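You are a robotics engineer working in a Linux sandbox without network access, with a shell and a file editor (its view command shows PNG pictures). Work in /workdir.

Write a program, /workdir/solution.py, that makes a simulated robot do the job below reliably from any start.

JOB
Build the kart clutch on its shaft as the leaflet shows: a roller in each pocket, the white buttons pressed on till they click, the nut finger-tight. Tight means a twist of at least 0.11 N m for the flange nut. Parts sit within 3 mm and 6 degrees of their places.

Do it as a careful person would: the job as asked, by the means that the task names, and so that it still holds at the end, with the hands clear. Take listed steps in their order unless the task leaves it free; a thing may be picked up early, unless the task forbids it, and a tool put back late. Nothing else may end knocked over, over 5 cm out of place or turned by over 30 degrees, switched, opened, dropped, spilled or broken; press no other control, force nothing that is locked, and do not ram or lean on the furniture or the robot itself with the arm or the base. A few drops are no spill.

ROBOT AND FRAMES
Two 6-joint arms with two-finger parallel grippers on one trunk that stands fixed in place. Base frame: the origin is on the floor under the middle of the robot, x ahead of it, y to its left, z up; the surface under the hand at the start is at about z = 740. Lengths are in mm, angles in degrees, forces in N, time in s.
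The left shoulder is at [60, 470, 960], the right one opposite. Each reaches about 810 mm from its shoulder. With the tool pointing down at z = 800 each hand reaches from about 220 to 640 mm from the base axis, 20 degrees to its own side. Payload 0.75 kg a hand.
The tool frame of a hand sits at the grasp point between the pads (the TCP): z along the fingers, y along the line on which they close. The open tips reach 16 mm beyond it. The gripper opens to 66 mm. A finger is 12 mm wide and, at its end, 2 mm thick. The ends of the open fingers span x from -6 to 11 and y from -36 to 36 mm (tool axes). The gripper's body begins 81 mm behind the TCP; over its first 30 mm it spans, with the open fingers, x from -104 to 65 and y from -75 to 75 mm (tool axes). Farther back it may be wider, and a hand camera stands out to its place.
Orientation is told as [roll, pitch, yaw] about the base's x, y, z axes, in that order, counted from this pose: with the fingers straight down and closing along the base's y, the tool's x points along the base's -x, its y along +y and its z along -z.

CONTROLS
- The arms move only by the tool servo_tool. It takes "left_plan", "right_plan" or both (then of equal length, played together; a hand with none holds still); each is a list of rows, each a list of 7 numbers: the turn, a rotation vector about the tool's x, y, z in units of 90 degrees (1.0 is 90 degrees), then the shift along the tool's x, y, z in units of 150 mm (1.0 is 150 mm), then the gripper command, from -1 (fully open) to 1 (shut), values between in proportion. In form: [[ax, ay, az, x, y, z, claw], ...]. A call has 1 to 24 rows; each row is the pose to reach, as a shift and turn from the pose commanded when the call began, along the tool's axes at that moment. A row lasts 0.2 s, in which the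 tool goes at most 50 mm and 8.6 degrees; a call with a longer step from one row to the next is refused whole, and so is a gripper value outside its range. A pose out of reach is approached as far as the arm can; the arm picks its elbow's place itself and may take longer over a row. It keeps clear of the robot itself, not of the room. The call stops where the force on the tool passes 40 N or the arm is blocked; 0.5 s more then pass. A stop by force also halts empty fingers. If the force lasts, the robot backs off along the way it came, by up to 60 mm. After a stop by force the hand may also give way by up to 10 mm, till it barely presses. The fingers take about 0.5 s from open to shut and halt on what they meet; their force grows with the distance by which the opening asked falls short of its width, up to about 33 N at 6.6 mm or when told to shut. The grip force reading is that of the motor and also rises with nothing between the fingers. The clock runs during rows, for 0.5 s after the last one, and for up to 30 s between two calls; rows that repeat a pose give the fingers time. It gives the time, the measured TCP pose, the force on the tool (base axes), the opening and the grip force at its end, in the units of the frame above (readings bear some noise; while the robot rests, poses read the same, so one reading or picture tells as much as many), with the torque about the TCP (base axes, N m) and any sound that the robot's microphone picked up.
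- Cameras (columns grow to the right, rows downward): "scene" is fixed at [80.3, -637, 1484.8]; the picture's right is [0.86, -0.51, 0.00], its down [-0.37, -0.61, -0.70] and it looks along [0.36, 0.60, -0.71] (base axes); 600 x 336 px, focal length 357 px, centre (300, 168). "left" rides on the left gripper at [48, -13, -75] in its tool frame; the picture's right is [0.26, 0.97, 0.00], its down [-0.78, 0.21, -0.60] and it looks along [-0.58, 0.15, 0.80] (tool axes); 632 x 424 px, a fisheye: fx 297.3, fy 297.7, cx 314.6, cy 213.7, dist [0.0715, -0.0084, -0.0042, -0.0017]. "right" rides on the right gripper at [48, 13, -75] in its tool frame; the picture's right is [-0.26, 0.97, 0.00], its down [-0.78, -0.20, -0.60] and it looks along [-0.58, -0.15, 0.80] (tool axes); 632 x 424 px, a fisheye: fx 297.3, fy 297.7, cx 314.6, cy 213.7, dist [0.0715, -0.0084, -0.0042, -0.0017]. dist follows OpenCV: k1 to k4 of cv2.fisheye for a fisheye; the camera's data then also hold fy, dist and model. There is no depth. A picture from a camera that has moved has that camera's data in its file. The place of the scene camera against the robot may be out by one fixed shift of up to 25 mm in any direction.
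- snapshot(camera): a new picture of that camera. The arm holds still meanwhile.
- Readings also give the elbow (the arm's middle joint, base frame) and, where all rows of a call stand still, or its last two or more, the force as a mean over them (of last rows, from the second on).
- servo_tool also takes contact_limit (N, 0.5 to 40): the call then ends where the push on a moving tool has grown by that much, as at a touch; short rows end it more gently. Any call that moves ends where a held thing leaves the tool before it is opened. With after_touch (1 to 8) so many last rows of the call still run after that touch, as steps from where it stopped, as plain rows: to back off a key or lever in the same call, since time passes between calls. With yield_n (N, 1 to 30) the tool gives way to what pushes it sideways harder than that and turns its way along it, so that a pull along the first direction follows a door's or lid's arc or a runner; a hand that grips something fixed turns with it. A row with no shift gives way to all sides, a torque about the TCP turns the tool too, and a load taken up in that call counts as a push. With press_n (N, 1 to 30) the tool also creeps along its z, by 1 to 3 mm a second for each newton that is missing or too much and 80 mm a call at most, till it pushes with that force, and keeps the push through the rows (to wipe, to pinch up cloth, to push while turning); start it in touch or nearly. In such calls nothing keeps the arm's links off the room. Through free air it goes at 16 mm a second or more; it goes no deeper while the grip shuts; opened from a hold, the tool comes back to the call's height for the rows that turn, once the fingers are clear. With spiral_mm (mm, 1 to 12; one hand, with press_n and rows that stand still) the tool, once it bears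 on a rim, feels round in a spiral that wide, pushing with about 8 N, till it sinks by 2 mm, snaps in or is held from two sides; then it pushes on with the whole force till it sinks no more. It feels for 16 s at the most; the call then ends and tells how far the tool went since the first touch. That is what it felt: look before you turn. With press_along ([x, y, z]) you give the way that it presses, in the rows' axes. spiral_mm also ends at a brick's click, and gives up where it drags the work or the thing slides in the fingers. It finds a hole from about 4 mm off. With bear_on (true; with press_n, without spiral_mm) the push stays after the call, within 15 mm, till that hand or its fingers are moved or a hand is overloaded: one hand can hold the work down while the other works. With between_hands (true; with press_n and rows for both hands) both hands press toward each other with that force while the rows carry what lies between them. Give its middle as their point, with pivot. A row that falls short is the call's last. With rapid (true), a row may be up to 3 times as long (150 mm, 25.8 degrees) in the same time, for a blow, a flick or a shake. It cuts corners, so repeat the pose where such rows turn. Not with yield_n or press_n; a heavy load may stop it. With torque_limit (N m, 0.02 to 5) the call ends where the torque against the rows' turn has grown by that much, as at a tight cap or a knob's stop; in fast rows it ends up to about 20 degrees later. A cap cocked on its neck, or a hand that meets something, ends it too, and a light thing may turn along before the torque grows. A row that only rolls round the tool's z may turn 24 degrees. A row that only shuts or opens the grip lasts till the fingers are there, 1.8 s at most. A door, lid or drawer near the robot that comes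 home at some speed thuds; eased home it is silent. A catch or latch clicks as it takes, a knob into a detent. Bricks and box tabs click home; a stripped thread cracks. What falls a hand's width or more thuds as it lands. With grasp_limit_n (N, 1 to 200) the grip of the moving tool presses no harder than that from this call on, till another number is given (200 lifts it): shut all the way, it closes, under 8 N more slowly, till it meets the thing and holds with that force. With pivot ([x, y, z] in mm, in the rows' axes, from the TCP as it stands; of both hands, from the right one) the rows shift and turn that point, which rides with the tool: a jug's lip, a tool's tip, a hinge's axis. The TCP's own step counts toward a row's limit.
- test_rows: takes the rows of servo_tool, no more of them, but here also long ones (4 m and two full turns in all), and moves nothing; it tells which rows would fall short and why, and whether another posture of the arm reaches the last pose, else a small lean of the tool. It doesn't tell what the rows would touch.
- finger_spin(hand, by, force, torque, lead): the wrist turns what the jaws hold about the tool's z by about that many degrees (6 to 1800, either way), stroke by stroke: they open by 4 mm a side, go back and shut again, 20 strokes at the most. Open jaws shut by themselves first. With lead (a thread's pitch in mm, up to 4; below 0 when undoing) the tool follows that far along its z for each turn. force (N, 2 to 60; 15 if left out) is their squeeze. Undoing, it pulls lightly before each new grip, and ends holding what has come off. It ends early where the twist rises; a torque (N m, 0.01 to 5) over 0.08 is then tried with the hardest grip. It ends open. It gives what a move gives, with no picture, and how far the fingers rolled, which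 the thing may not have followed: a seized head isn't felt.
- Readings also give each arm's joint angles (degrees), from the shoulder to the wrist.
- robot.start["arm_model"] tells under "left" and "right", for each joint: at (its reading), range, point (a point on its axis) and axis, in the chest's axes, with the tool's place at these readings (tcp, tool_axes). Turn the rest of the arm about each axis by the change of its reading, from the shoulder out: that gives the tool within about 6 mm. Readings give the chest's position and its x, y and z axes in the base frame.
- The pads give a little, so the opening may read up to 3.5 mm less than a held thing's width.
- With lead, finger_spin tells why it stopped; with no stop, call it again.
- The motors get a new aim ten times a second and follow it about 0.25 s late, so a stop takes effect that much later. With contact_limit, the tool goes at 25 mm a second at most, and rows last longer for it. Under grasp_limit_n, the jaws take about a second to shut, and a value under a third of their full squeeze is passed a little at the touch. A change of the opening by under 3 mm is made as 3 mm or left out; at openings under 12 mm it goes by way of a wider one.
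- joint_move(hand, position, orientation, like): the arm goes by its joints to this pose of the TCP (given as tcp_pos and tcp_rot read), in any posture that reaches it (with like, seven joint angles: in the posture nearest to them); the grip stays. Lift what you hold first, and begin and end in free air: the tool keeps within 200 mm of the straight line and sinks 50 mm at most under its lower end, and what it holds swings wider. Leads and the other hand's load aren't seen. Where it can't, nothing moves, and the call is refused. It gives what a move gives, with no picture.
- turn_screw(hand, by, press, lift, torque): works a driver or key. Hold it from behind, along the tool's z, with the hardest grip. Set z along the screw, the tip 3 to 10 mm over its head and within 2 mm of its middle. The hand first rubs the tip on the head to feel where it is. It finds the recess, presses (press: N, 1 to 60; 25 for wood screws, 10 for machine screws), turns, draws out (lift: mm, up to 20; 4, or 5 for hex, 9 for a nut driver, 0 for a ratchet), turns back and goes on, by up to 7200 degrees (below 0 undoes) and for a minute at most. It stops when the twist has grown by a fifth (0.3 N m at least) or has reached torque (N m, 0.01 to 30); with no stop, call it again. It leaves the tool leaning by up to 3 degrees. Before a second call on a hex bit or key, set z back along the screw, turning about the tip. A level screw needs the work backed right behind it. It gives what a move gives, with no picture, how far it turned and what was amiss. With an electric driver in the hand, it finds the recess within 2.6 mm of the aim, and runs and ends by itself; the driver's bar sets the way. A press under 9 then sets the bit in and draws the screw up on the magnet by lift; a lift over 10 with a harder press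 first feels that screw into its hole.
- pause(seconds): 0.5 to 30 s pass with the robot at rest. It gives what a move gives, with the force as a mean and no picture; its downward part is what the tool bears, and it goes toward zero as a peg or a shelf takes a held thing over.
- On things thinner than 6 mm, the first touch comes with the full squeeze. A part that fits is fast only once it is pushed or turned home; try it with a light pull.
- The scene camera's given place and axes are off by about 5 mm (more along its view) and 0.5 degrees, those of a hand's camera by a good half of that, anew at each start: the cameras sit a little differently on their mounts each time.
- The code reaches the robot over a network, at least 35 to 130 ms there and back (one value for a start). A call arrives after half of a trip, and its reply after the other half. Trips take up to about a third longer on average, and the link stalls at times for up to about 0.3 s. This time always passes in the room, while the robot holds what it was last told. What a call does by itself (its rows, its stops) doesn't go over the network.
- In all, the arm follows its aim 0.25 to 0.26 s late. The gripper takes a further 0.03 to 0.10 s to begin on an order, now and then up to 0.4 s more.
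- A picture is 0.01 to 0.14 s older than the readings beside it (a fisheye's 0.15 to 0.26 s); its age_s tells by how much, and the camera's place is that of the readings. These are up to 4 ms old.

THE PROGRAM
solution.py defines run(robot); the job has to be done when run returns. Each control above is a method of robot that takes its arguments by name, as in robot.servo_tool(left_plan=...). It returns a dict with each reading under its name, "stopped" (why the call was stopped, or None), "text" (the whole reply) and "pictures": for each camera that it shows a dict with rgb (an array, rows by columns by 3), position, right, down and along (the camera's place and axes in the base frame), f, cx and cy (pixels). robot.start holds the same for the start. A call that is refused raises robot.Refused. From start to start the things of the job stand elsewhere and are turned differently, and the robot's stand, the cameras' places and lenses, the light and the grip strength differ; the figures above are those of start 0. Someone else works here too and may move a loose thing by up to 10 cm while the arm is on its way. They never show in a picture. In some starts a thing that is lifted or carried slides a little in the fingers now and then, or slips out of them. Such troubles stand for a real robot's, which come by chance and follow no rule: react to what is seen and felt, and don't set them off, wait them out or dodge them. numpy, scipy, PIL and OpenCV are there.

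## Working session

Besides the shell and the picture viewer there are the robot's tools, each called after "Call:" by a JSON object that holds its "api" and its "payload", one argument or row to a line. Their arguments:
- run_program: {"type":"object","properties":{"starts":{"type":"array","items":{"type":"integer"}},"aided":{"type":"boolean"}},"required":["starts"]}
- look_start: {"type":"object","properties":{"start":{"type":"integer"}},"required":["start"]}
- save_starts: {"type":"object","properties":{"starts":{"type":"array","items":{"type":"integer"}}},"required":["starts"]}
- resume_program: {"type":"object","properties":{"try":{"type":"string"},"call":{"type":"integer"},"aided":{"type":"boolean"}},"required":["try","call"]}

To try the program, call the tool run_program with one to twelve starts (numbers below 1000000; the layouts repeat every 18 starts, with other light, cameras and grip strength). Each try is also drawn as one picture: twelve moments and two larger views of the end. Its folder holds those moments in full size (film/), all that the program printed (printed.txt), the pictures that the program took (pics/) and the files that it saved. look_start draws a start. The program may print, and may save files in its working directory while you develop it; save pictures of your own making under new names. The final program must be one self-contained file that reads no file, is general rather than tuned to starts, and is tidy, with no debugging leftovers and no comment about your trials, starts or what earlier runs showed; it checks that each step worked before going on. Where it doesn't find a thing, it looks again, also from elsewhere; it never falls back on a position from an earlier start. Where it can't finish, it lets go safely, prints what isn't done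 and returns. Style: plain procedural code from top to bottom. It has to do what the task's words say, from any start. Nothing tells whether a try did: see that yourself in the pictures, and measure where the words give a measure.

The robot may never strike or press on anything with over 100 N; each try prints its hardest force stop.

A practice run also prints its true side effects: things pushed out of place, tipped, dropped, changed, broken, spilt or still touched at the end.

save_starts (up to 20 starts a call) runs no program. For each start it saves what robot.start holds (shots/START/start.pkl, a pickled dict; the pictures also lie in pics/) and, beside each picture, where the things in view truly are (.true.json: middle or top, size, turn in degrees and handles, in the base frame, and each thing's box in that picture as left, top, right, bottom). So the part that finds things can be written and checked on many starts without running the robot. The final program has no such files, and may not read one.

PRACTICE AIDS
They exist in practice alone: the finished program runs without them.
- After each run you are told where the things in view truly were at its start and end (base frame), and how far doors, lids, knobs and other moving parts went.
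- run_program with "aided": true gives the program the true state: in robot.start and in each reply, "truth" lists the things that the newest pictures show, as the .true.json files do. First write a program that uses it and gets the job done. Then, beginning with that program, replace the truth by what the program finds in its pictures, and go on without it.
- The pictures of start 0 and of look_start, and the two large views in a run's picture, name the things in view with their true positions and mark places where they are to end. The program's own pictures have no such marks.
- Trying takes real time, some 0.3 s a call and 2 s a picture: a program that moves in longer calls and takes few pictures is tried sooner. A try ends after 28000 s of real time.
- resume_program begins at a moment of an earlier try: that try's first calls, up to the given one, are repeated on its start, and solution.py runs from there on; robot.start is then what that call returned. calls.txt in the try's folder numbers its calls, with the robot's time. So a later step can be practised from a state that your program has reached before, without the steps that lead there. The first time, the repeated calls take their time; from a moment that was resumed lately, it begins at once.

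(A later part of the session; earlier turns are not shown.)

```bash
cd /workdir; cat src/85_pockets* src/90_run*
```

```text
# ---------------------------------------------------------------- rollers and buttons

# radius and height on the sliding sheave of a part's middle, and the angles at which there is a place for it
SHEAVE_PLACES = {'roller': (POCKET_RADIUS, 21.0, POCKETS), 'button': (POST_RADIUS, 34.0, POSTS)}
ROLLER_DROP, PIN_LENGTH, HARDEST_PRESS = 3.0, 10.0, 37.0
LEAFLET_YAW = 180 - POSTS[0]


def sheave():
    """The fitted sliding sheave, or one that stands for it until then."""
    to_come = {'position': WORK['axis'] + STAGES['sliding sheave'][-1] * UP, 'turn': np.eye(3)}
    return (fitted('sliding sheave') + [to_come])[0]


def sheave_place(kind, angle):
    radius, z, _ = SHEAVE_PLACES[kind]
    return sheave()['position'] + sheave()['turn'] @ (radius * heading(angle) + z * UP)


def move_sheave(position, turn):
    """Note a new pose of the sheave and of what sits on it."""
    sheave().update(position=position, turn=turn)
    for thing in fitted('roller') + fitted('button'):
        thing['position'] = sheave_place(thing['kind'], thing['angle'])


def seats_for(kind):
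    """The poses in which the next part of a kind may be fitted."""
    turn = sheave()['turn']
    started = [(thing['position'], thing['turn']) for thing in loose(kind) if thing.get('started')]
    if started:
        return started
    if kind in STAGES:
        yaws = range(0, 360, 120 if kind == 'ramp plate' else 15)
        return [(WORK['axis'] + STAGES[kind][-1] * UP, turn @ rot_z(yaw)) for yaw in yaws]
    angles = [angle for angle in SHEAVE_PLACES[kind][2] if all(angle != thing['angle'] for thing in fitted(kind))]
    if kind == 'roller':
        return [(sheave_place(kind, angle) + ROLLER_DROP * UP, turn @ lying(angle + side) @ rot_z(roll))
                for angle in angles for side in (90, -90) for roll in range(0, 360, 10)]
    return [(sheave_place(kind, angle), rot_z(yaw)) for angle in angles for yaw in range(0, 360, 10)]


def sight_sheave(view, angle):
    """Measure the sheave, which may have turned by up to this angle."""
    seat, turn = WORK['axis'] + STAGES['sliding sheave'][-1] * UP, sheave()['turn']
    position, turn, support = fit_pose([view], 'sliding sheave', seat, turn, 3.5 * LEVEL, [angle * UP], 0.02)
    dbg('sheave', position - seat, rotvec(turn @ sheave()['turn'].T)[2], support)
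    if support > 0.3:
        move_sheave(position, turn)


def in_pocket(view, angle, expected):
    """Whether a picture shows a roller lying in the pocket at this angle."""
    place, turn = sheave_place('roller', angle), sheave()['turn'] @ lying(angle + 90)
    if likeness(view, 'roller', place, turn) < (0.15 if expected else 0.4):
        return False
    position = fit_pose([view], 'roller', place, turn, 8 * LEVEL, [30 * UP], 0.04, True)[0]
    dbg('pocket', angle, (position - place) @ turn, likeness(view, 'roller', place, turn))
    return gap(position, place) < 6


def inspect_sheave(robot):
    """Look down on the sheave, and note how it stands and which pockets hold a roller."""
    expected, full = {thing['angle'] for thing in fitted('roller')}, set()
    for aside in (0, 40, -40):
        view = look_at(robot, nearer_hand(WORK['axis']), sheave()['position'] + [0, aside, 22], 190, 8)
        sight_sheave(view, 50)
        full |= {angle for angle in POCKETS if in_pocket(view, angle, angle in expected)}
        if full >= expected:
            break
    THINGS[:] = [thing for thing in THINGS if thing['kind'] != 'roller' or not thing['fitted']]
    THINGS.extend({'kind': 'roller', 'position': sheave_place('roller', angle), 'turn': lying(0), 'angle': angle,
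                   'fitted': True, 'lost': False} for angle in full)


def hover_over_sheave(robot, hand, seat, rise):
    """Bring the held part over its place on the sheave, and give that place as measured from there."""
    thing = HELD[hand]
    kind = thing['kind']
    thing['angle'] = min(SHEAVE_PLACES[kind][2], key=lambda angle: gap(sheave_place(kind, angle), seat[0]))
    sight_sheave(without_held(hover(robot, hand, seat[0] + rise * UP, seat[1])), 5)
    return sheave_place(kind, thing['angle'])


def lay_roller(robot, hand, seat):
    """Lay the held roller in its pocket and look whether it is there."""
    roller = HELD[hand]
    goal = hover_over_sheave(robot, hand, seat, 17) + ROLLER_DROP * UP
    bring(robot, hand, in_tool(hand), goal + 12 * UP, 0.9, 3)
    if work_down(robot, hand, in_tool(hand), goal, [7], 3.5) > 4.5:
        raise RuntimeError('the roller does not go into its pocket')
    let_go(robot, hand)
    roller['fitted'] = True
    inspect_sheave(robot)
    if all(thing['angle'] != roller['angle'] for thing in fitted('roller')):
        raise RuntimeError('the roller is not in its pocket')


def clicked():
    return any('snap' in sound or 'click' in sound for sound in HEARD)


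def press_home(robot, hand, point):
    """Push harder and harder until a click is heard, or the point sinks as it does beside a pin."""
    q, force, start = ARM[hand]['q'], 0.0, -off_by(hand, point, np.zeros(3))
    while not clicked() and ARM[hand]['force'][2] < HARDEST_PRESS and force < 70:
        force += np.clip(0.6 * (HARDEST_PRESS + 1.5 - ARM[hand]['force'][2]), 1, 4)
        if not bear_down(robot, hand, point, q, force) or off_by(hand, point, start)[2] > 11.5:
            break
        dbg('press', force, off_by(hand, point, start), ARM[hand]['force'])
    bear_down(robot, hand, point, ARM[hand]['q'], 2)


def on_pin(robot, hand, seat):
    """Lower the held button onto its pin; tells whether it went on."""
    goal = hover_over_sheave(robot, hand, seat, 18) + foot_of('button') * UP
    foot = in_tool(hand, foot_of('button') * UP)
    bring(robot, hand, foot, goal + (PIN_LENGTH + 4) * UP, 0.6, 1.5)
    HEARD.clear()
    left = work_down(robot, hand, foot, goal - 1 * UP, [PIN_LENGTH + 1], 5)
    sight_sheave(without_held(look(robot, hand)), 15)
    dbg('on pin', left, off_by(hand, foot, sheave_place('button', HELD[hand]['angle']) + foot_of('button') * UP))
    return left < 5.5 and gap(held_pose(hand)[0], sheave_place('button', HELD[hand]['angle'])) < 5.5


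def seat_button(robot, hand, seat):
    """Put the held button on its pin and press it until it clicks."""
    button = HELD[hand]
    if not on_pin(robot, hand, seat):
        withdraw(robot, hand)
        if not on_pin(robot, hand, seat):
            raise RuntimeError('the button does not go on its pin')
    press_home(robot, hand, in_tool(hand, foot_of('button') * UP))
    if not clicked():
        raise RuntimeError('the button does not click')
    button['fitted'] = True
    let_go(robot, hand)
    button.update(position=sheave_place('button', button['angle']), turn=np.eye(3))
    inspect_sheave(robot)


def ease_of_seats(kind, angle):
    """The cost of the best free seat, were the sheave turned by this angle."""
    position, turn, part = sheave()['position'], sheave()['turn'], resting(loose(kind)[0])
    move_sheave(position, rot_z(angle) @ turn)
    cost = seat_costs(part, final_grips(part), seats_for(kind), height_maps()).min()
    move_sheave(position, turn)
    return cost


def twist_by_hub(robot, thing, plan):
    """Turn a fitted part about the shaft as planned."""
    hand, (seat, wanted) = plan['hand'], plan['goal']
    if reach(robot, hand, thing, plan['grip']):
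        take(robot, hand, thing, plan['grip'])
        LOAD[hand] = 0.0
        position, turn = held_pose(hand)
        follow(robot, hand, arc(hand, in_tool(hand), position, pose(hand)[1], rotvec(wanted @ turn.T)[2]), 0.6, False)
        let_go(robot, hand)
    thing.update(position=seat, turn=rot_z(azimuth(thing['turn'][:, 0])))
    move_sheave(sheave()['position'], thing['turn'])


def turn_sheave(robot, kind):
    """Turn the sheave if that brings a free seat into easy reach."""
    now = ease_of_seats(kind, 0)
    if now < 2:
        return
    plans = {angle: plan_twist(sheave(), angle) for angle in (-90, -60, -30, 30, 60, 90)}
    totals = {angle: min(ease_of_seats(kind, angle), 20) + 0.2 * plans[angle]['cost'] for angle in plans}
    angle = min(totals, key=totals.get)
    dbg('turn sheave', now, totals)
    if totals[angle] <= now - 0.5:
        twist_by_hub(robot, sheave(), plans[angle])
        inspect_sheave(robot)


def skew():
    """The turn that the fitted ramp plate lacks to stand as in the leaflet's top view."""
    return wrap(LEAFLET_YAW - azimuth(fitted('ramp plate')[0]['turn'][:, 0]), 120)


def square_up(robot):
    """Turn the closed clutch so that a button faces the robot, and look how it stands then."""
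    plate = fitted('ramp plate')[0]
    angles = [angle for angle in skew() + np.array([-120, 0, 120]) if abs(angle) < 90]
    plan = min((plan_twist(plate, angle) for angle in angles), key=lambda plan: plan['cost'])
    dbg('square up', skew(), plan['hand'], plan['cost'], lean_of(plate['turn'] @ plan['grip']['turn']))
    if np.isfinite(plan['cost']):
        twist_by_hub(robot, plate, plan)
    view = look_at(robot, nearer_hand(WORK['axis']), plate['position'] + 4 * UP, 190, 8)
    _, turn, support = fit_pose([view], 'ramp plate', plate['position'], plate['turn'], 3.5 * LEVEL, [60 * UP], 0.02)
    dbg('squared', skew(), rotvec(turn @ plate['turn'].T)[2], support)
    if support > 0.3:
        plate['turn'] = turn
        move_sheave(sheave()['position'], turn)


# ---------------------------------------------------------------- the job

ORDER = ['spacer', 'fixed sheave', 'idler', 'sliding sheave', 'roller', 'button', 'ramp plate', 'washer', 'nut']
FITTERS = {'roller': lay_roller, 'button': seat_button, 'nut': screw_on}


def get_bearings(robot):
    """Calibrate the arms and map the bench; tells whether that worked."""
    views = []
    for swing in (0, 7, -6):
        views += survey(robot, swing)
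        if calibrate(views) and find_bench(views):
            map_ground()
            find_parts(views)
            return True
    return False


def carry_out(robot, thing, plan):
    """Take a part and bring it to its goal; a tool pose at which that goes wrong is shunned from then on."""
    hand, grip = plan['hand'], plan['grip']
    dbg('==', thing['kind'], hand, plan['cost'], plan['move'], lean_of(thing['turn'] @ grip['turn']), lean_of(plan['goal'][1] @ grip['turn']))
    if not np.isfinite(plan['cost']):
        thing['lost'] = True
        WORK['beyond reach'] += 1
        raise (LookupError if WORK['beyond reach'] > 2 else RuntimeError)('the %s is beyond reach' % thing['kind'])
    WORK['failed'].append((hand, *tool_for(grip, thing['position'], thing['turn'])))
    if reach(robot, hand, thing, grip):
        take(robot, hand, thing, grip)
        WORK['failed'][-1] = (hand, *tool_for(grip, *plan['goal']))
        if plan['move'] == 'fit':
            FITTERS.get(thing['kind'], thread_on)(robot, hand, plan['goal'])
        else:
            put_down(robot, hand, *plan['goal'])
    WORK['failed'].pop()


def advance(robot, kind):
    """Make one move toward fitting the next part of a kind."""
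    if not loose(kind) or any(thing['lost'] for thing in THINGS):
        seek(robot, kind)
    if kind in ('fixed sheave', 'sliding sheave'):
        for thing in THINGS:
            if thing['kind'] != kind and not thing['fitted'] and thing.get('shifts', 0) < 10 and in_shadow(thing):
                thing['shifts'] = thing.get('shifts', 0) + 1
                plan = plan_move(thing, seats_for(thing['kind']), detour=True)
                if np.isfinite(plan['cost']):
                    return carry_out(robot, thing, plan)
    if kind == 'washer' and abs(skew()) > 2.5 and WORK['squarings'] < 4:
        WORK['squarings'] += 1
        return square_up(robot)
    if kind in SHEAVE_PLACES:
        turn_sheave(robot, kind)
    seats = seats_for(kind)
    thing = min(loose(kind), key=lambda thing: (not tumbled(thing), plan_direct(thing, seats)['cost']))
    carry_out(robot, thing, plan_move(thing, seats))


def still_to_fit():
    return [kind for kind in ORDER for _ in range(KINDS[kind][0] - len(fitted(kind)))]


def recover(robot):
    """After a setback: get the hands clear, and see how the open clutch stands."""
    free_hands(robot)
    shafted = [thing for thing in THINGS if on_shaft(thing) and not thing['fitted']]
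    for thing in shafted:
        check_on_shaft(robot, nearer_hand(WORK['axis']), thing)
    if fitted('sliding sheave') and not fitted('ramp plate') and not shafted:
        inspect_sheave(robot)


def build(robot):
    """Fit the parts in their order, trying again after setbacks."""
    fewest, setbacks, moves, upset = len(still_to_fit()), 0, 0, False
    while setbacks < 9 and moves < 30:
        try:
            if upset:
                recover(robot)
            upset = False
            if not still_to_fit() or setbacks > 6:
                break
            advance(robot, still_to_fit()[0])
        except (RuntimeError, ValueError, cv2.error, robot.Refused) as setback:
            print('setback:', setback)
            dbg('SETBACK', setback)
            setbacks, upset = setbacks + 1, True
        except LookupError as loss:
            print(loss)
            break
        moves += 1
        if len(still_to_fit()) < fewest:
            fewest, setbacks, moves = len(still_to_fit()), 0, 0


def stand_down(robot):
    """Set down whatever a hand still holds, and park both arms."""
    for hand in HANDS:
        if HELD[hand]:
            work_down(robot, hand, in_tool(hand), at_height(held_pose(hand)[0], TABLE), [], np.inf)
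            let_go(robot, hand)
        withdraw(robot, hand)
    for hand in HANDS:
        travel(robot, hand, PARK[hand])


def run(robot):
    """Do the job, and print how far it got."""
    wake_arms(robot)
    try:
        if get_bearings(robot):
            build(robot)
            stand_down(robot)
    except (RuntimeError, ValueError, LookupError, cv2.error, robot.Refused) as setback:
        print('setback:', setback)
    undone = still_to_fit() or (['turning the clutch as the leaflet shows'] if abs(skew()) > 6 else [])
    print('not done: ' + ', '.join(undone) if undone else 'the clutch is built')
```

```bash
cd /workdir; cat src/50_motion* src/25_hand*; cat build.sh final.sh; cat dev/spy.py dev/full.py
```

```text
# ---------------------------------------------------------------- moving the arms
# Each joint rests short of its aim by a bias, a sag and a friction band. These are
# learnt from the readings and added to the aims.

JOINT_LOW = np.array([-150, -60, 20, -160, 16, -168])
JOINT_HIGH = np.array([150, 69, 160, 160, 122, 168])
LAG_START = np.array([[0, 0, 0.28], [0, -0.11, 0.55], [0, -0.08, 0.5],
                      [0, -0.5, 0.17], [0, -0.6, 0.17], [0, 0, 0.4]])
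LAG_LEEWAY = np.array([0.4, 0.8, 1.0, 0.6, 0.8, 0.5])
GIVE = np.array([0.25, 0.25, 0.18, 1.15, 1.4, 1.15])  # degrees for each N m
HELD = {'left': None, 'right': None}
HEARD = []


def take_readings(reply):
    """Keep the joint angles, openings, forces and sounds of a reply."""
    for hand in HANDS:
        ARM[hand].update(q=read_joints(hand, reply), listed=reply[hand + '_joint angles'], width=reply[hand + '_width'],
                         force=np.array(reply.get(hand + '_mean force', reply[hand + '_contact_force'])))
    HEARD.append(str(reply.get('heard', '')))
    return reply


def pose(hand):
    return true_tool(hand, ARM[hand]['q'])


def bearing(hand):
    """How hard the hand presses down on something, in N."""
    return ARM[hand]['force'][2] + 9.8 * LOAD[hand]


def strain(q):
    """How near joint vectors come to the joints' ends; infinite beyond them."""
    margins = np.minimum(q - JOINT_LOW, JOINT_HIGH - q) / [30, 15, 35, 30, 20, 30]
    return np.where(margins.min(-1) > 0, (np.maximum(1 - margins, 0) ** 2).sum(-1), np.inf)


def lag_terms(hand, q, ways):
    return np.c_[np.ones(6), weight_torque(hand, q), ways]


def aim_for(hand, q, ways=np.zeros(6)):
    """The aim that brings the joints to q when they arrive moving in the given ways."""
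    return q + (ARM[hand]['lag'] * lag_terms(hand, q, ways)).sum(1)


def learn_lag(hand, wanted, ways):
    """Kalman step on the lag of each joint that was meant to move."""
    arm = ARM[hand]
    for k, terms in enumerate(lag_terms(hand, wanted, ways)):
        if ways[k]:
            doubt = arm['doubt'][k] + np.diag([0.08, 0, 0.03]) ** 2
            gain = doubt @ terms / (terms @ doubt @ terms + 0.09 ** 2)
            change = arm['lag'][k] + gain * np.clip(wanted[k] - arm['q'][k], -0.6, 0.6) - LAG_START[k]
            arm['lag'][k] = LAG_START[k] + np.clip(change, -LAG_LEEWAY[k], LAG_LEEWAY[k])
            arm['doubt'][k] = doubt - np.outer(gain, terms @ doubt)


def reset_aim(robot, hand):
    """Give the arm an absolute aim where it stands, since a stop leaves its aim in doubt."""
    aim = aim_for(hand, ARM[hand]['q'])
    tip, tool = forward(hand, aim)
    angles = Rotation.from_matrix(tool @ TOOL_DOWN.T).as_euler('xyz', degrees=True)
    take_readings(robot.joint_move(hand=hand, position=tip.tolist(), orientation=angles.tolist(),
                                   like=list(ARM[hand]['listed'])))
    ARM[hand].update(aim=aim, astray=False)


def step_size(hand, a, b):
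    """The step between two joint vectors as a share of the longest row."""
    (tip_a, tool_a), (tip_b, tool_b) = forward(hand, a), forward(hand, b)
    return max(np.linalg.norm(tip_b - tip_a) / 48, np.linalg.norm(rotvec(tool_a.T @ tool_b)) / 8.3)


def play(robot, hand, aims, **options):
    """Send joint aims as rows; tells whether they all ran as asked."""
    arm = ARM[hand]
    aims = np.clip(aims, JOINT_LOW - 5, JOINT_HIGH + 0.8)
    rows = []
    for before, aim in zip([arm['aim']] + list(aims), aims):
        rows += list(np.linspace(before, aim, int(step_size(hand, before, aim) * 1.1) + 2)[1:])
    for batch in np.array_split(rows, -(-len(rows) // 24)):
        tip, tool = forward(hand, arm['aim'])
        plan = [[*rotvec(tool.T @ turn) / 90, *tool.T @ (place - tip) / 150, arm['claw']]
                for place, turn in (forward(hand, aim) for aim in batch)]
        reply = take_readings(robot.servo_tool(**{hand + '_plan': plan}, **options))
        arm['aim'] = batch[-1]
        if reply['stopped']:
            for halted in HANDS:
                ARM[halted].update(aim=aim_for(halted, ARM[halted]['q']), astray=True)
        short = 'out of reach' in reply['text']
        if short:
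            reset_aim(robot, hand)
        if HELD[hand] and arm['width'] < 7:
            thing, HELD[hand], LOAD[hand] = HELD[hand], None, 0.0
            thing.update(position=pose(hand)[0], fitted=False, lost=True)
            raise RuntimeError('the %s slipped out of the fingers' % thing['kind'])
        if short or reply['stopped']:
            return False
    return True


def follow(robot, hand, path, pace=0.7, free=True, **options):
    """Move smoothly through joint readings; `free` says that nothing should be touched on the way."""
    path = np.array([ARM[hand]['q']] + list(path))
    lengths = np.cumsum([0] + [step_size(hand, a, b) + np.abs(b - a).max() / 30 + 1e-6
                               for a, b in zip(path, path[1:])])
    ramp = np.arange(1.0, int(lengths[-1] / pace) + 5)
    speeds = np.minimum(1, np.minimum(ramp / 3, ramp[::-1] / 4))
    marks = lengths[-1] * np.cumsum(speeds) / speeds.sum()
    wanted = np.array([np.interp(marks, lengths, joint) for joint in path.T]).T
    steps = np.diff(wanted, axis=0, prepend=path[:1])
    ways = np.sign(steps) * (np.abs(steps) > 1e-4)
    aims = [aim_for(hand, q, way) for q, way in zip(wanted, ways)]
    done = play(robot, hand, aims + aims[-1:] * 5, **options)
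    if free and not done:
        raise RuntimeError('the %s arm was held up on its way' % hand)
    if done and np.isfinite(strain(path[-1])) and bearing(hand) < 8:
        learn_lag(hand, path[-1], ways[-1] if free else ways[-1] * [0, -1 < bearing(hand) < 3, 0, 0, 0, 0])
    return done


def bear_down(robot, hand, point, q, force):
    """Aim so that a point of the tool, resting at these joint readings, pushes straight down."""
    slopes = jacobian(hand, q + ARM[hand]['offset'])
    levers = np.degrees(slopes[2]) + np.cross(slopes[3:].T, true_tool(hand, q)[1] @ point)[:, 2]
    bends = -force * levers / 1000 * GIVE
    aim = aim_for(hand, q, np.clip(bends / 0.3, -1, 1)) + bends
    return play(robot, hand, np.linspace(ARM[hand]['aim'], aim, 4)[[1, 2, 3, 3, 3, 3]])


def rest(robot, hand, rows=2):
    """Let the joints sit in the middle of their friction."""
    return play(robot, hand, [aim_for(hand, ARM[hand]['q'])] * rows)


def nudged(hand, q, point, shift, twist=0.0, joints=(1, 3, 4, 5)):
    """Joint readings that shift a point of the tool and twist it about the vertical, by these joints."""
    joints, q = list(joints), q.copy()
    tip, start = true_tool(hand, q)
    goal = tip + start @ point + shift
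    weights = np.array([1, 1, 1 if 1 in joints else 0.02, 1])
    for _ in range(3):
        tip, tool = true_tool(hand, q)
        slopes = jacobian(hand, q + ARM[hand]['offset'])
        slopes[:3] += np.radians(np.cross(slopes[3:].T, tool @ point).T)
        slopes = slopes[[0, 1, 2, 5]][:, joints] * weights[:, None]
        error = np.r_[goal - tip - tool @ point, twist - rotvec(tool @ start.T)[2]] * weights
        q[joints] += np.linalg.solve(slopes.T @ slopes + 0.01 * np.eye(len(joints)), slopes.T @ error)
    return q


def set_grip(robot, hand, width):
    """Open the fingers to a width, or shut them with 0."""
    ARM[hand]['claw'] = float(np.clip(1 - width / 33, -1, 1))
    rest(robot, hand, 5)
    return ARM[hand]['width']


def wake_arms(robot):
    """Take the first readings and give both arms a known aim."""
    take_readings(robot.start)
    for hand in HANDS:
        learn_lens(hand, robot.start)
        spread = np.abs(LAG_START) * 0.25 + [0.1, 0, 0]
        ARM[hand].update(claw=-1.0, lag=LAG_START.copy(), doubt=np.array([np.diag(s ** 2) for s in spread]))
    for hand in HANDS:
        reset_aim(robot, hand)


# ---------------------------------------------------------------- the hand's shape

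def lattice(xs, ys, zs):
    return np.array([[x, y, z] for x in xs for y in ys for z in zs], float)


FINGER_TIP = np.array([3.0, 0.6, 15.8])
HAND_BODY = np.vstack([lattice((-22, 0, 22), np.linspace(-75, 75, 8), (-76,)),
                       lattice((-22, 22), np.linspace(-75, 75, 8), (-102,)),
                       lattice((42, 63), (-22, 0, 22), (-72, -92)),
                       lattice((-108, -85, -62, -38), (-24, 0, 24), (-100, -135)),
                       lattice((-28, 28), (-26, 0, 26), (-125, -150, -175, -200))])


def finger_points(width, side):
    """Points on one finger, in the tool frame."""
    return np.array([[x, FINGER_TIP[1] + side * (width / 2 + y), FINGER_TIP[2] - depth]
                     for depth in (0, 4, 9, 15, 22, 30, 42, 56, 72, 90)
                     for x in np.linspace(-2 - 0.39 * min(depth, 58), 8 + 0.3 * min(depth, 62), 3)
                     for y in (0.14 * depth, 2 + 0.44 * min(depth, 60))])


def clear_of_fingers(view):
    """Mask of the pixels that show neither a finger nor the dark rim of the lens."""
    hand = view['hand']
    place, axes = mount(hand)
    hidden = np.zeros(view['rgb'].shape[:2], np.uint8)
    for side in (-1, 1):
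        pixels = to_pixels(hand, (finger_points(view['width'], side) - place) @ axes).reshape(-1, 6, 2)
        for near, far in zip(pixels, pixels[1:]):
            cv2.fillConvexPoly(hidden, cv2.convexHull(np.vstack([near, far]).round().astype(np.int32)), 1)
    hidden = cv2.dilate(hidden, disc(4))
    lens = ARM[hand]['lens']
    rows, columns = np.indices(hidden.shape)
    off_axis = np.hypot(columns - lens['centre'][0], rows - lens['centre'][1]) / lens['focal'][0]
    clear = ((hidden == 0) & (off_axis < 1.1)).astype(np.uint8)
    return cv2.copyMakeBorder(clear[3:-3, 3:-3], 3, 3, 3, 3, cv2.BORDER_CONSTANT)


#!/bin/sh
# usage: build.sh [dev files...]
cd /workdir; cat src/*.py "$@" > solution.py; python3 -m py_compile solution.py
#!/bin/sh
# tidy build: src without the dbg lines
cd /workdir; cat src/*.py | grep -v '^ *dbg(' > solution.py; python3 -m py_compile solution.py && python3 dev/lint.py

# ---- dev harness
import pickle, time, os, glob
cv2.setNumThreads(1)
np.set_printoptions(precision=1,suppress=True,linewidth=200)
_LOG=open('dbg.txt','w'); ROBOT=[None]
def dbg(*a):
    print(ROBOT[0].n if ROBOT[0] else '',*['%.2f'%x if isinstance(x,(float,np.floating)) else x for x in a],file=_LOG,flush=True)
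def lean_of(R): return '%d/%d'%(wrap(azimuth(R[:,1])-90),np.degrees(np.arctan2(-R[2,0],-R[2,2])))
class Spy:
    def __init__(s,robot,n=0): s.r=robot; s.start=robot.start; s.n=n; s.log=[]; s.Refused=robot.Refused; ROBOT[0]=s
    def __getattr__(s,k):
        f=getattr(s.r,k)
        def g(**kw):
            r=f(**kw); s.n+=1; s.last=r
            if k!='snapshot':
                s.log.append((s.n,k,kw,{a:b for a,b in r.items() if a not in('pictures','truth')},{h:ARM[h].get('aim') for h in HANDS},dict(LOAD)))
                extra=[l for l in r['text'].split('\n') if not l.startswith(('stops so far','left_','right_','t:','chest','left joints','right joints'))]
                if r['stopped'] or extra: dbg('  !!',k,r['stopped'],' | '.join(extra)[:330])
            return r
        return g
_look=look
def look(robot,hand):
    v=_look(robot,hand); v['call']=robot.n; H=HELD[hand]
    pickle.dump(dict(hand=hand,q=v['q'],width=v['width'],rgb=v['rgb'],truth=robot.last.get('truth'),call=robot.n,load=LOAD[hand],
        held=H and (H['kind'],)+held_pose(hand)),open('v%03d.pkl'%robot.n,'wb'))
    return v
STATE=('ARM','WORK','THINGS','HELD','LOAD')
def keep(robot):
    pickle.dump({k:globals()[k] for k in STATE},open('s%d.pkl'%robot.n,'wb')); pickle.dump(ARM,open('arm.pkl','wb'))
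def recall(robot):
    """find the saved state that belongs to this resumed moment"""
    t,q=robot.start['t'],np.r_[robot.start['left_tcp_pos'],robot.start['right_tcp_pos']]
    best=None
    for f in glob.glob('/workdir/runs/%s_start*/s%d.pkl'%RESUME):
        S=pickle.load(open(f,'rb')); e=np.abs(np.r_[forward('left',S['ARM']['left']['q'])[0],forward('right',S['ARM']['right']['q'])[0]]-q).max()
        if best is None or e<best[0]: best=(e,S)
    globals().update(best[1]); dbg('recalled',best[0]); take_readings(robot.start)

import traceback
_run=run; _advance=advance
def now(robot): return robot.log[-1][3]['t'] if robot.log else 0
def advance(robot,kind):
    keep(robot); t=time.process_time(); n=len(still_to_fit()); _advance(robot,kind)
    if len(still_to_fit())<n: dbg('## done',kind,'cpu %.0f'%(time.process_time()-t),'t',now(robot))
def run(robot):
    robot=Spy(robot)
    try: _run(robot)
    except Exception as e: dbg(traceback.format_exc()); print('CRASH',repr(e)[:200])
    finally: pickle.dump(robot.log,open('log.pkl','wb')); keep(robot)
```

```bash
cd /workdir; for s in 227 245 263; do echo "=== $s"; grep -n -m60 -E "snug|==|down|gripped|sight|SETBACK|bring|hole|put down|!!" runs/036_start$s/dbg.txt | cut -c1-170 | awk '/button/{f=1} f' | head -42; done
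```

```text
=== 227
61:109 == button right 7.57 shift 48/51 101/51
63:113   hole 1.19 0.46 0.38
64:113 sight button [0.4 0.2 0. ] 0.91 90.00 0.46 1.00
65:115 bring 1 [-1.   0.3 -3. ]
66:118 down [-1.3  0.3 -1.6] [-3.  -2.2  3.8]
67:119 gripped 0.00
68:120 SETBACK the grip on the button missed
69:124 snug right [  5.9  22.   40.5 -20.3] -4.13
70:124 snug right [-4.  -7.9 53.9 18.8] -0.57
71:124 snug right [ -1.5 -18.3  51.6  29.6] 1.20
72:124 snug right [  5.1  19.8   4.7 -20. ] -123.34
73:124 snug right [ -3.   18.4 -34.8  15.1] -4.52
74:124 snug right [ -5.7  22.  -30.3  20. ] -5.24
75:124 == button right 7.47 shift 47/51 101/51
77:127   hole 1.05 0.45 0.38
78:127 sight button [-0.3  5.4  0. ] 3.02 90.00 0.45 1.00
79:127 snug right [  3.5  22.   39.9 -22.6] -4.93
80:127 snug right [-7.4 -3.6 54.9 10.2] -2.84
81:127 snug right [ -6.4 -21.   50.4  29.8] 0.07
82:127 snug right [  6.7  18.4   3.4 -20. ] -123.12
83:127 snug right [ -6.1  20.2 -32.4  18.5] -5.14
84:127 snug right [ -7.2  22.  -30.6  20. ] -5.29
85:127 == button right 8.07 shift 48/50 69/50
87:130   hole 1.08 0.46 0.36
88:130 sight button [-0.3  0.2  0. ] 0.54 90.00 0.46 1.00
89:132 bring 1 [-0.8  0.3 -1.4]
90:133 down [-0.8  0.6 -0.8] [-1.4 -0.8  2.6]
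91:134 gripped 0.00
92:135 SETBACK the grip on the button missed
93:139 snug right [  4.1  21.6  41.1 -22.2] -5.11
94:139 snug right [-6.7 -3.1 54.6  9.6] -2.93
95:139 snug right [ -5.7 -20.   51.1  29.9] -0.03
96:139 snug right [  6.7  18.4   3.4 -20. ] -123.13
97:139 snug right [ -5.4  20.8 -32.6  18.6] -5.24
98:139 snug right [ -6.6  22.  -31.5  20.1] -5.50
99:139 == button right 8.17 shift 48/51 69/51
101:142 sight failed button [-5.  15.8  4. ] 0.11 0.92
102:142 SETBACK the button is not where it was
107:155 snug right [  7.3 -17.7   0.6 -20. ] -122.68
108:155 snug right [ 3.3 10.7 48.   9.8] -18.76
109:155 snug right [ -7.5 -20.4  26.2  31.8] -45.88
110:155 snug right [  2.5  -8.2 -35.  -33.7] -11.99
=== 245
53:90 == button right 7.75 shift 48/51 102/51
55:93   hole 0.94 0.43 0.31
56:93 sight button [1.3 1.9 0. ] 2.33 90.00 0.43 1.00
57:93 snug right [  3.6  21.9  39.1 -21.5] -4.20
58:93 snug right [-6.1 -9.3 54.3 18.4] -0.72
59:93 snug right [ -3.7 -20.1  51.6  29.7] 1.09
60:93 snug right [  5.1  19.8   4.7 -20. ] -124.50
61:93 snug right [ -5.3  17.2 -34.5  15.5] -4.59
62:93 snug right [ -7.5  22.  -28.9  20. ] -4.93
63:93 == button right 7.54 shift 47/51 69/51
65:96   hole 1.04 0.42 0.37
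66:96 sight button [-0.3  0.   0. ] 0.76 90.00 0.42 0.98
67:97 bring 0 [-0.1  0.9  0.4]
68:100 down [-1.8 -0.8 -2.9] [-0.8 -0.9  3. ]
69:101 gripped 0.00
70:102 SETBACK the grip on the button missed
71:106 snug right [  3.9  21.9  38.7 -22. ] -4.29
72:106 snug right [ -6.1 -10.4  54.9  19.6] -0.79
73:106 snug right [ -3.4 -20.6  51.7  29.5] 0.93
74:106 snug right [  5.1  19.8   4.7 -20. ] -124.49
75:106 snug right [ -5.1  17.6 -33.7  16.3] -4.68
76:106 snug right [ -7.1  22.  -28.4  20. ] -4.84
77:106 == button right 7.63 shift 48/51 69/51
79:109   hole 0.88 0.43 0.38
80:109 sight button [ 1.4 13.1  0. ] 29.06 90.00 0.43 0.98
81:109 snug right [ -7.5   6.4  30.3 -30.7] -3.98
82:109 snug right [ -7.5 -16.   48.2 -15.3] -4.71
83:109 snug right [-2.  20.   2.4 20. ] -124.51
84:109 snug right [  1.4  10.7   3.  -20. ] -124.07
85:109 snug right [ -7.5  -8.1 -34.9  19.3] -52.35
86:109 snug right [ -7.5  12.9 -25.   33.2] -3.99
87:109 == button right 10.15 shift -69/-24 -17/-24
89:113   hole None 0.57 0.52
90:113 sight button [-4.4 -4.5  0. ] 3.60 90.00 0.57 1.00
91:113 snug right [ -7.5  19.2  21.7 -30.9] -4.83
92:113 snug right [ -7.4  -9.5  42.4 -14.9] -5.36
93:113 snug right [ 6.9 11.5  1.7 20.1] -124.70
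94:113 snug right [  5.1  21.2   2.9 -20.1] -124.23
95:113 snug right [ -7.4  -4.9 -34.9  18.8] -5.81
96:113 snug right [ -7.5  17.6 -23.3  30.4] -4.73
97:113 == button right 10.56 shift -68/-23 137/-23
99:116   hole None 0.58 0.47
=== 263
75:136 == button right 7.60 shift 47/51 69/51
77:140   hole 0.91 0.46 0.41
78:140 sight button [2.  2.9 0. ] 0.28 90.00 0.46 1.00
79:140 snug right [  1.9  22.   38.5 -21.4] -3.98
80:140 snug right [-1.4  1.4 54.9  2.5] -2.85
81:140 snug right [ -5.3 -20.   51.5  29.5] 1.38
82:140 snug right [  4.1  19.6   3.8 -20.1] -124.60
83:140 snug right [ -7.   16.7 -34.5  15. ] -4.41
84:140 snug right [ -7.5  22.  -30.   20. ] -5.16
85:140 == button right 7.34 shift 47/51 70/51
87:143   hole 1.09 0.49 0.39
88:143 sight button [-1.8 -3.   0. ] 2.52 90.00 0.49 1.00
89:143 snug right [  6.2  22.   41.5 -20. ] -4.33
90:143 snug right [ 2.4  5.1 54.6  0.9] -3.19
91:143 snug right [ -4.8 -20.9  46.2  31. ] 0.79
92:143 snug right [  4.1  19.6   3.8 -20.1] -124.69
93:143 snug right [ -2.6  19.8 -34.9  15.3] -4.62
94:143 snug right [ -4.3  22.  -31.9  20. ] -5.57
95:143 == button right 7.50 shift 44/46 99/46
97:146   hole 1.16 0.53 0.43
98:146 sight button [2.  1.6 0. ] 0.29 90.00 0.53 1.00
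99:146 snug right [  2.5  22.   40.6 -20. ] -4.03
100:146 snug right [-0.6  3.3 55.   3.6] -2.49
101:146 snug right [ -4.5 -17.2  51.3  29.2] 1.60
102:146 snug right [  4.1  19.6   3.8 -20.1] -124.66
103:146 snug right [ -6.2  19.  -34.6  14.8] -4.34
104:146 snug right [ -7.5  22.  -31.3  20. ] -5.44
105:146 == button right 7.20 shift 47/51 102/51
107:149   hole 0.97 0.46 0.39
108:149 sight button [-1.5 -0.4  0. ] 2.44 90.00 0.46 0.97
109:150 bring 0 [-0.6  0.1  0.1]
110:151 down [ 0.   0.1 -0.3] [-4.2 -2.2  2.4]
111:152 gripped 10.90
115:158 put down [-0.1  0.2  0.5]
116:161 == fixed sheave left 2.32 fit -75/45 -45/45
118:168 sight fixed sheave [ 1.1 -1.   0. ] 0.00 0.00 0.44 0.78
119:169 bring 0 [-0.8 -0.2  1.5]
120:170 down [-0.5  1.2 -0.9] [-3.4  1.9  2. ]
```

```bash
cd /workdir; cat dev/lib.py; cat dev/t11m.py; ls runs/036_start227 | head -30; cat src/10_geometry.py | sed -n 1,143p
```

```text
import glob, pickle, sys, time
for f in sorted(glob.glob('/workdir/src/[1-8]*.py')): exec(compile(open(f).read(),f,'exec'))
def dbg(*a): print(*a)
np.set_printoptions(precision=2,suppress=True,linewidth=170)
def oldview(f):
    p=pickle.load(open(f,'rb')); h=p['h']
    if 'lens' not in ARM[h]: learn_lens(h,{'pictures':{h:p},h+'_tcp_rot':p['rot'],h+'_tcp_pos':p['tcp']})
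    v=dict(hand=h,q=p['q'],rgb=p['rgb'],width=p['width'],name=f.split('/')[-1][:-4])
    v['clear']=cv2.erode((blur(p['rgb'].max(2),2)>8).astype(np.uint8),disc(4))
    return locate(v)
def showcal():
    for h in HANDS: print(h,{k:np.round(ARM[h][k],2).tolist() for k in TERMS})
def save(name,im): cv2.imwrite(name,np.clip(im,0,255).astype(np.uint8)[...,::-1] if im.ndim==3 else np.clip(im,0,255).astype(np.uint8))
def tile(ims,cols):
    H=max(i.shape[0] for i in ims); W=max(i.shape[1] for i in ims)
    ims=[np.pad(i,((0,H-i.shape[0]),(0,W-i.shape[1]),(0,0))) for i in ims]
    while len(ims)%cols: ims.append(np.zeros_like(ims[0]))
    return np.vstack([np.hstack(ims[i:i+cols]) for i in range(0,len(ims),cols)])
def rays_of(view,uv):
    L=ARM[view['hand']]['lens']; xy=(np.asarray(uv,float).reshape(-1,2)-L['centre'])/L['focal']; rd=np.linalg.norm(xy,axis=1)
    th=np.linspace(0,1.4,2000); t=np.interp(rd,th*np.polyval(np.r_[L['dist'][::-1],1],th**2),th)
    return np.c_[xy*(np.sin(t)/np.maximum(rd,1e-9))[:,None],np.cos(t)]@view['axes'].T
def gam(im,g=0.7): return 255*(np.clip(im,0,255)/255.)**g
def rect_h(v,c,z,half,s=6):
    a=np.arange(-half*s,half*s+1)/s; X,Y=np.meshgrid(a,a,indexing='ij')
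    return sample(v['rgb'],project(v,np.dstack([c[0]+X,c[1]+Y,z+0*X])),cv2.INTER_CUBIC).astype(np.float32)
def rect_v(v,c,z0,z1,half,s=6,ticks=True):
    side=unit(np.cross(UP,at_height(c,0)-at_height(v['eye'],0)))
    Z,U=np.meshgrid(np.arange(z1*s,z0*s,-1)/s,np.arange(-half*s,half*s+1)/s,indexing='ij')
    im=np.ascontiguousarray(gam(sample(v['rgb'],project(v,at_height(c,0)+U[...,None]*side+Z[...,None]*UP),cv2.INTER_CUBIC)).astype(np.uint8))
    for z in range(int(z0),int(z1)):
        if z%5==0: cv2.line(im,(0,int((z1-z)*s)),(8,int((z1-z)*s)),(0,0,255),1); cv2.putText(im,str(z-740),(9,int((z1-z)*s)+4),0,0.35,(0,0,255),1)
    for u in range(-half,half+1):
        cv2.line(im,((u+half)*s,0),((u+half)*s,9 if u%5==0 else 4),(0,0,255),1)
    return im
def circ(c,r,z,n=90):
    a=np.linspace(0,2*np.pi,n,endpoint=False); return np.c_[c[0]+r*np.cos(a),c[1]+r*np.sin(a),np.full(n,z)]
def draw(v,curves,box,s=4,g=0.7):
    x0,y0,x1,y1=box; im=np.ascontiguousarray(cv2.resize(gam(v['rgb'][y0:y1,x0:x1],g).astype(np.uint8),None,fx=s,fy=s,interpolation=cv2.INTER_CUBIC))
    for P in curves:
        for p in (project(v,P)-[x0,y0]+0.5)*s-0.5: cv2.circle(im,(int(round(p[0])),int(round(p[1]))),1,(255,0,0),-1)
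    return im
def around(v,P,half):
    u=project(v,np.array(P,float)).round().astype(int); x0=int(np.clip(u[0]-half,0,632-2*half)); y0=int(np.clip(u[1]-half,0,424-2*half)); return (x0,y0,x0+2*half,y0+2*half)
def old4(n,h):
    p=pickle.load(open('/workdir/runs/004_start0/'+n+'.pkl','rb')); R=Rotation.from_euler('xyz',p['rot'],degrees=True).as_matrix()@TOOL_DOWN
    v=dict(hand=h,q=inverse(h,np.array(p['tcp']),R),rgb=p['rgb'],width=p['width'],name=n); v['clear']=np.ones((424,632),np.uint8); return locate(v)
def rect_l(v,c,yaw,z,u0,u1,w,s=10,g=0.8):
    U,W=np.meshgrid(np.arange(u0*s,u1*s+1)/s,np.arange(-w*s,w*s+1)/s)
    P=at_height(c,z)+U[...,None]*heading(yaw)+W[...,None]*heading(yaw-90)
    im=np.ascontiguousarray(gam(sample(v['rgb'],project(v,P),cv2.INTER_CUBIC),g).astype(np.uint8))
    for u in range(int(u0),int(u1)+1):
        x=int((u-u0)*s); cv2.line(im,(x,0),(x,8 if u%5==0 else 4),(0,0,255),1)
        if u%10==0: cv2.putText(im,str(u),(x-6,20),0,0.35,(0,0,255),1)
    for u in range(-w,w+1): cv2.line(im,(0,int((u+w)*s)),(8 if u%5==0 else 4,int((u+w)*s)),(0,0,255),1)
    return im
def load_run(d,lo=0,hi=9999):
    ARM.update(pickle.load(open(d+'/arm.pkl','rb'))); out=[]
    for f in sorted(glob.glob(d+'/v*.pkl')):
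        if lo<=int(f.split('/v')[-1][:-4])<=hi: out.append(load_view(f))
    return sorted(out,key=lambda v:v['call'])
def load_view(f):
    v=pickle.load(open(f,'rb')); LOAD[v['hand']]=v.get('load',0); locate(v); LOAD[v['hand']]=0; v['clear']=clear_of_fingers(v); return v
SURV=['runs/011_start0','runs/011_start1']+['runs/013_start%d'%s for s in (2,3,22,5,6,7,8,9,10,11,12,13)]
def truths(V):
    T={}
    for v in V:
        for t in v['truth'] or []: T[t['name'],tuple(t['centre'])]=t
    return list(T.values())
def overlay(v,kind,p,R,half=70,s=4):
    o=outline_of(kind,(v['eye']-p)@R); P=o[:,0]@R.T+p; return draw(v,[P],around(v,P.mean(0),half),s)
def lying(yaw): return rot_z(yaw)@rot_y(90)
def load_tidy(d):
    """views of a run of the tidy program, from its pics; calibrates from the first 16 of them. Keyed by picture number."""
    import json,os
    A=pickle.load(open('/workdir/runs/031_start36/arm.pkl','rb')); V={}
    for f in sorted(glob.glob(d+'/pics/*.png')):
        n,h=f.split('/')[-1][:-4].split('_')
        if h=='scene' or int(n)==0: continue
        p=json.load(open(f[:-4]+'.json')); place,axes=A[h]['lens']['mount']
        ARM[h]['lens']={'focal':np.array([p['f'],p['fy']]),'centre':np.array([p['cx'],p['cy']]),'dist':np.array(p['dist']),'mount':(place,axes)}
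        tool=Rotation.from_matrix(np.array([p['right'],p['down'],p['along']]).T@axes.T).as_matrix()
        V[int(n)]=dict(hand=h,q=inverse(h,np.array(p['position'])-tool@place,tool),width=66 if len(V)<16 else 50,rgb=np.ascontiguousarray(cv2.imread(f)[...,::-1]),call=int(n))
    for v in V.values(): locate(v); v['clear']=clear_of_fingers(v)
    S=list(V.values())[:16]
    if os.path.exists(d+'/cal.pkl'):
        c=pickle.load(open(d+'/cal.pkl','rb')); ARM.update(c[0]); WORK.update(c[1]); THINGS[:]=c[2]
    else:
        calibrate(S); [locate(v) for v in S]; find_bench(S); map_ground(); find_parts(S); pickle.dump((ARM,WORK,THINGS),open(d+'/cal.pkl','wb'))
    for v in V.values(): locate(v); v['clear']=clear_of_fingers(v)
    return V
exec(open('/workdir/dev/lib.py').read())
LOG=[]
def dbg(*a): LOG.append(a)
rng=np.random.default_rng(int(sys.argv[1]))
for d,n in (('030_start101',94),('030_start119',89),('030_start83',90),('031_start137',92),('034_start209',0)):
    if n:
        S=pickle.load(open('runs/%s/s%d.pkl'%(d,n),'rb')); globals().update(S)
    else:
        THINGS.clear(); load_tidy('runs/'+d); loose('spacer')[0].update(position=WORK['axis']+30*UP,fitted=True); WORK['failed']=[]
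    b=max(loose('button'),key=lambda t:t['position'][0]); p0,R0=b['position'].copy(),b['turn'].copy(); out=[]
    for k in range(int(sys.argv[2])):
        e=np.r_[rng.uniform(-1.5,4,2),0]; b.update(position=p0+e,turn=rot_z(rng.uniform(-4,4))@R0); LOG.clear(); t=time.time()
        plan=plan_move(b,seats_for('button'),True); lee=[a[3] for a in LOG if a[0]=='snug']
        X=[a for a in LOG if a[0]=='snug']; X=max(X,key=lambda a:a[3]) if X else None; out.append('\n   %s e=%s cost %.1f %s'%('' if in_shadow(b) else 'NOSHADOW',e[:2],plan['cost'],'%.1f %s'%(X[3],X[2]) if X else 'ord'))
    print(d,p0,'%.0fs'%(time.time()-t),' '.join(out),flush=True)
arm.pkl
calls.txt
dbg.txt
film
film.png
log.pkl
pics
printed.txt
s109.pkl
s124.pkl
s127.pkl
s139.pkl
s146.pkl
s186.pkl
s247.pkl
s316.pkl
s341.pkl
s367.pkl
s390.pkl
s413.pkl
s433.pkl
s439.pkl
s466.pkl
s513.pkl
s529.pkl
s559.pkl
s576.pkl
s60.pkl
s618.pkl
s625.pkl
import cv2
import numpy as np
from scipy.optimize import differential_evolution
from scipy.spatial.transform import Rotation

# ---------------------------------------------------------------- geometry

HANDS = ('left', 'right')
OTHER = {'left': 'right', 'right': 'left'}
UP = np.array([0.0, 0.0, 1.0])
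TOOL_DOWN = np.diag([-1.0, 1.0, -1.0])
TABLE = 740.0


def rot(vector):
    """Rotation matrix of a rotation vector in degrees."""
    return cv2.Rodrigues(np.radians(np.asarray(vector, float)))[0]


def rotvec(matrix):
    return Rotation.from_matrix(matrix).as_rotvec(degrees=True)


def rot_x(angle):
    return rot([angle, 0, 0])


def rot_y(angle):
    return rot([0, angle, 0])


def rot_z(angle):
    return rot([0, 0, angle])


def wrap(angle, period=360.0):
    return (angle + period / 2) % period - period / 2


def unit(vector):
    return vector / np.maximum(np.linalg.norm(vector, axis=-1, keepdims=True), 1e-9)


def heading(angle):
    """Level unit vector at an azimuth in degrees."""
    return np.array([np.cos(np.radians(angle)), np.sin(np.radians(angle)), 0.0])


def azimuth(vector):
    return np.degrees(np.arctan2(vector[1], vector[0]))


def gap(a, b):
    """Level distance between two points."""
    return np.hypot(a[0] - b[0], a[1] - b[1])


def at_height(point, z):
    return np.array([point[0], point[1], z], float)


def tool_turn(facing, lean):
    """Tool axes with the camera looking toward `facing` and the fingers leaning that way."""
    return rot_z(facing) @ rot_y(-lean) @ TOOL_DOWN


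# ---------------------------------------------------------------- kinematics
# Joint vectors: base turn, shoulder, elbow, forearm roll, wrist pitch, tool roll.

SHOULDER = {'left': np.array([60.0, 470.0, 959.6]), 'right': np.array([60.0, -470.0, 959.6])}
UPPER_ARM = np.array([60.0, 0.0, 300.0])
FOREARM, HAND_LENGTH = 300.0, 199.4
MIRROR = np.array([-1, 1, 1, -1, 1, -1])
LOAD = {'left': 0.0, 'right': 0.0}


def chain(hand, q):
    """Tool position and axes, and each joint's axis and pivot."""
    base = rot_z(q[0])
    upper = base @ rot_y(q[1])
    fore = upper @ rot_y(q[2])
    rolled = fore @ rot_z(q[3])
    pitched = rolled @ rot_y(q[4])
    tool = pitched @ rot_z(q[5])
    shoulder = SHOULDER[hand]
    elbow = shoulder + upper @ UPPER_ARM
    wrist = elbow + FOREARM * fore[:, 2]
    axes = np.array([base[:, 2], upper[:, 1], fore[:, 1], rolled[:, 2], pitched[:, 1], tool[:, 2]])
    pivots = np.array([shoulder, shoulder, elbow, wrist, wrist, wrist])
    return wrist + HAND_LENGTH * tool[:, 2], tool, axes, pivots


def forward(hand, q):
    return chain(hand, q)[:2]


def jacobian(hand, q):
    """Tool shift (mm) and turn (degrees) for each degree of each joint."""
    tip, _, axes, pivots = chain(hand, q)
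    return np.vstack([np.radians(np.cross(axes, tip - pivots).T), axes.T])


def inverse(hand, positions, turns):
    """Elbow-up joint angles for one or many tool poses; beyond the arm's length the elbow is straight."""
    wrist = positions - HAND_LENGTH * turns[..., 2] - SHOULDER[hand]
    upper, crank = np.linalg.norm(UPPER_ARM), np.arctan2(UPPER_ARM[0], UPPER_ARM[2])
    span = np.clip(np.linalg.norm(wrist, axis=-1), 60, upper + FOREARM - 0.01)
    lift = np.arccos((upper ** 2 + span ** 2 - FOREARM ** 2) / (2 * upper * span))
    q0 = np.arctan2(wrist[..., 1], wrist[..., 0])
    q1 = np.arctan2(np.hypot(wrist[..., 0], wrist[..., 1]), wrist[..., 2]) - lift - crank
    q2 = np.arccos((span ** 2 - upper ** 2 - FOREARM ** 2) / (2 * upper * FOREARM)) + crank
    rest = Rotation.from_euler('ZY', np.stack([q0, q1 + q2], -1)).inv().as_matrix() @ turns
    return np.degrees(np.stack([q0, q1, q2, np.arctan2(rest[..., 1, 2], rest[..., 0, 2]),
                                np.arccos(np.clip(rest[..., 2, 2], -1, 1)),
                                np.arctan2(rest[..., 2, 1], -rest[..., 2, 0])], -1))


def weight_torque(hand, q):
    """Rough torque of the arm's weight and its load about each joint, in N m."""
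    tip, tool, axes, pivots = chain(hand, q)
    shoulder, elbow, wrist = pivots[1:4]
    places = np.array([(shoulder + elbow) / 2, (elbow + wrist) / 2, wrist, wrist + 90 * tool[:, 2],
                       tip + 10 * tool[:, 2]])
    masses = np.array([1.2, 1.0, 0.6, 0.7, LOAD[hand]])
    carried = np.arange(6)[:, None] <= np.array([1, 2, 4, 5, 5])
    levers = ((places - pivots[:, None]) * (masses * carried)[..., None]).sum(1)
    return (np.cross(levers, -0.0098 * UP) * axes).sum(1)


def read_joints(hand, reply):
    """Joint angles of a reply, sharpened with the finer tool and elbow readings."""
    listed = np.delete(reply[hand + '_joint angles'], 2) * (MIRROR if hand == 'left' else 1)
    turn = Rotation.from_euler('xyz', reply[hand + '_tcp_rot'], degrees=True).as_matrix() @ TOOL_DOWN
    tip, tool, axes, pivots = chain(hand, listed)
    elbow = np.zeros((3, 6))
    elbow[:, :2] = np.radians(np.cross(axes[:2], pivots[2] - pivots[:2]).T)
    weights = np.repeat([10, 20, 2, 25], [3, 3, 3, 6])
    rows = np.vstack([jacobian(hand, listed), elbow, np.eye(6)])
    errors = np.r_[reply[hand + '_tcp_pos'] - tip, rotvec(turn @ tool.T),
                   reply[hand + '_elbow'] - pivots[2], np.zeros(6)]
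    return listed + np.linalg.lstsq(rows * weights[:, None], errors * weights, rcond=None)[0]
```

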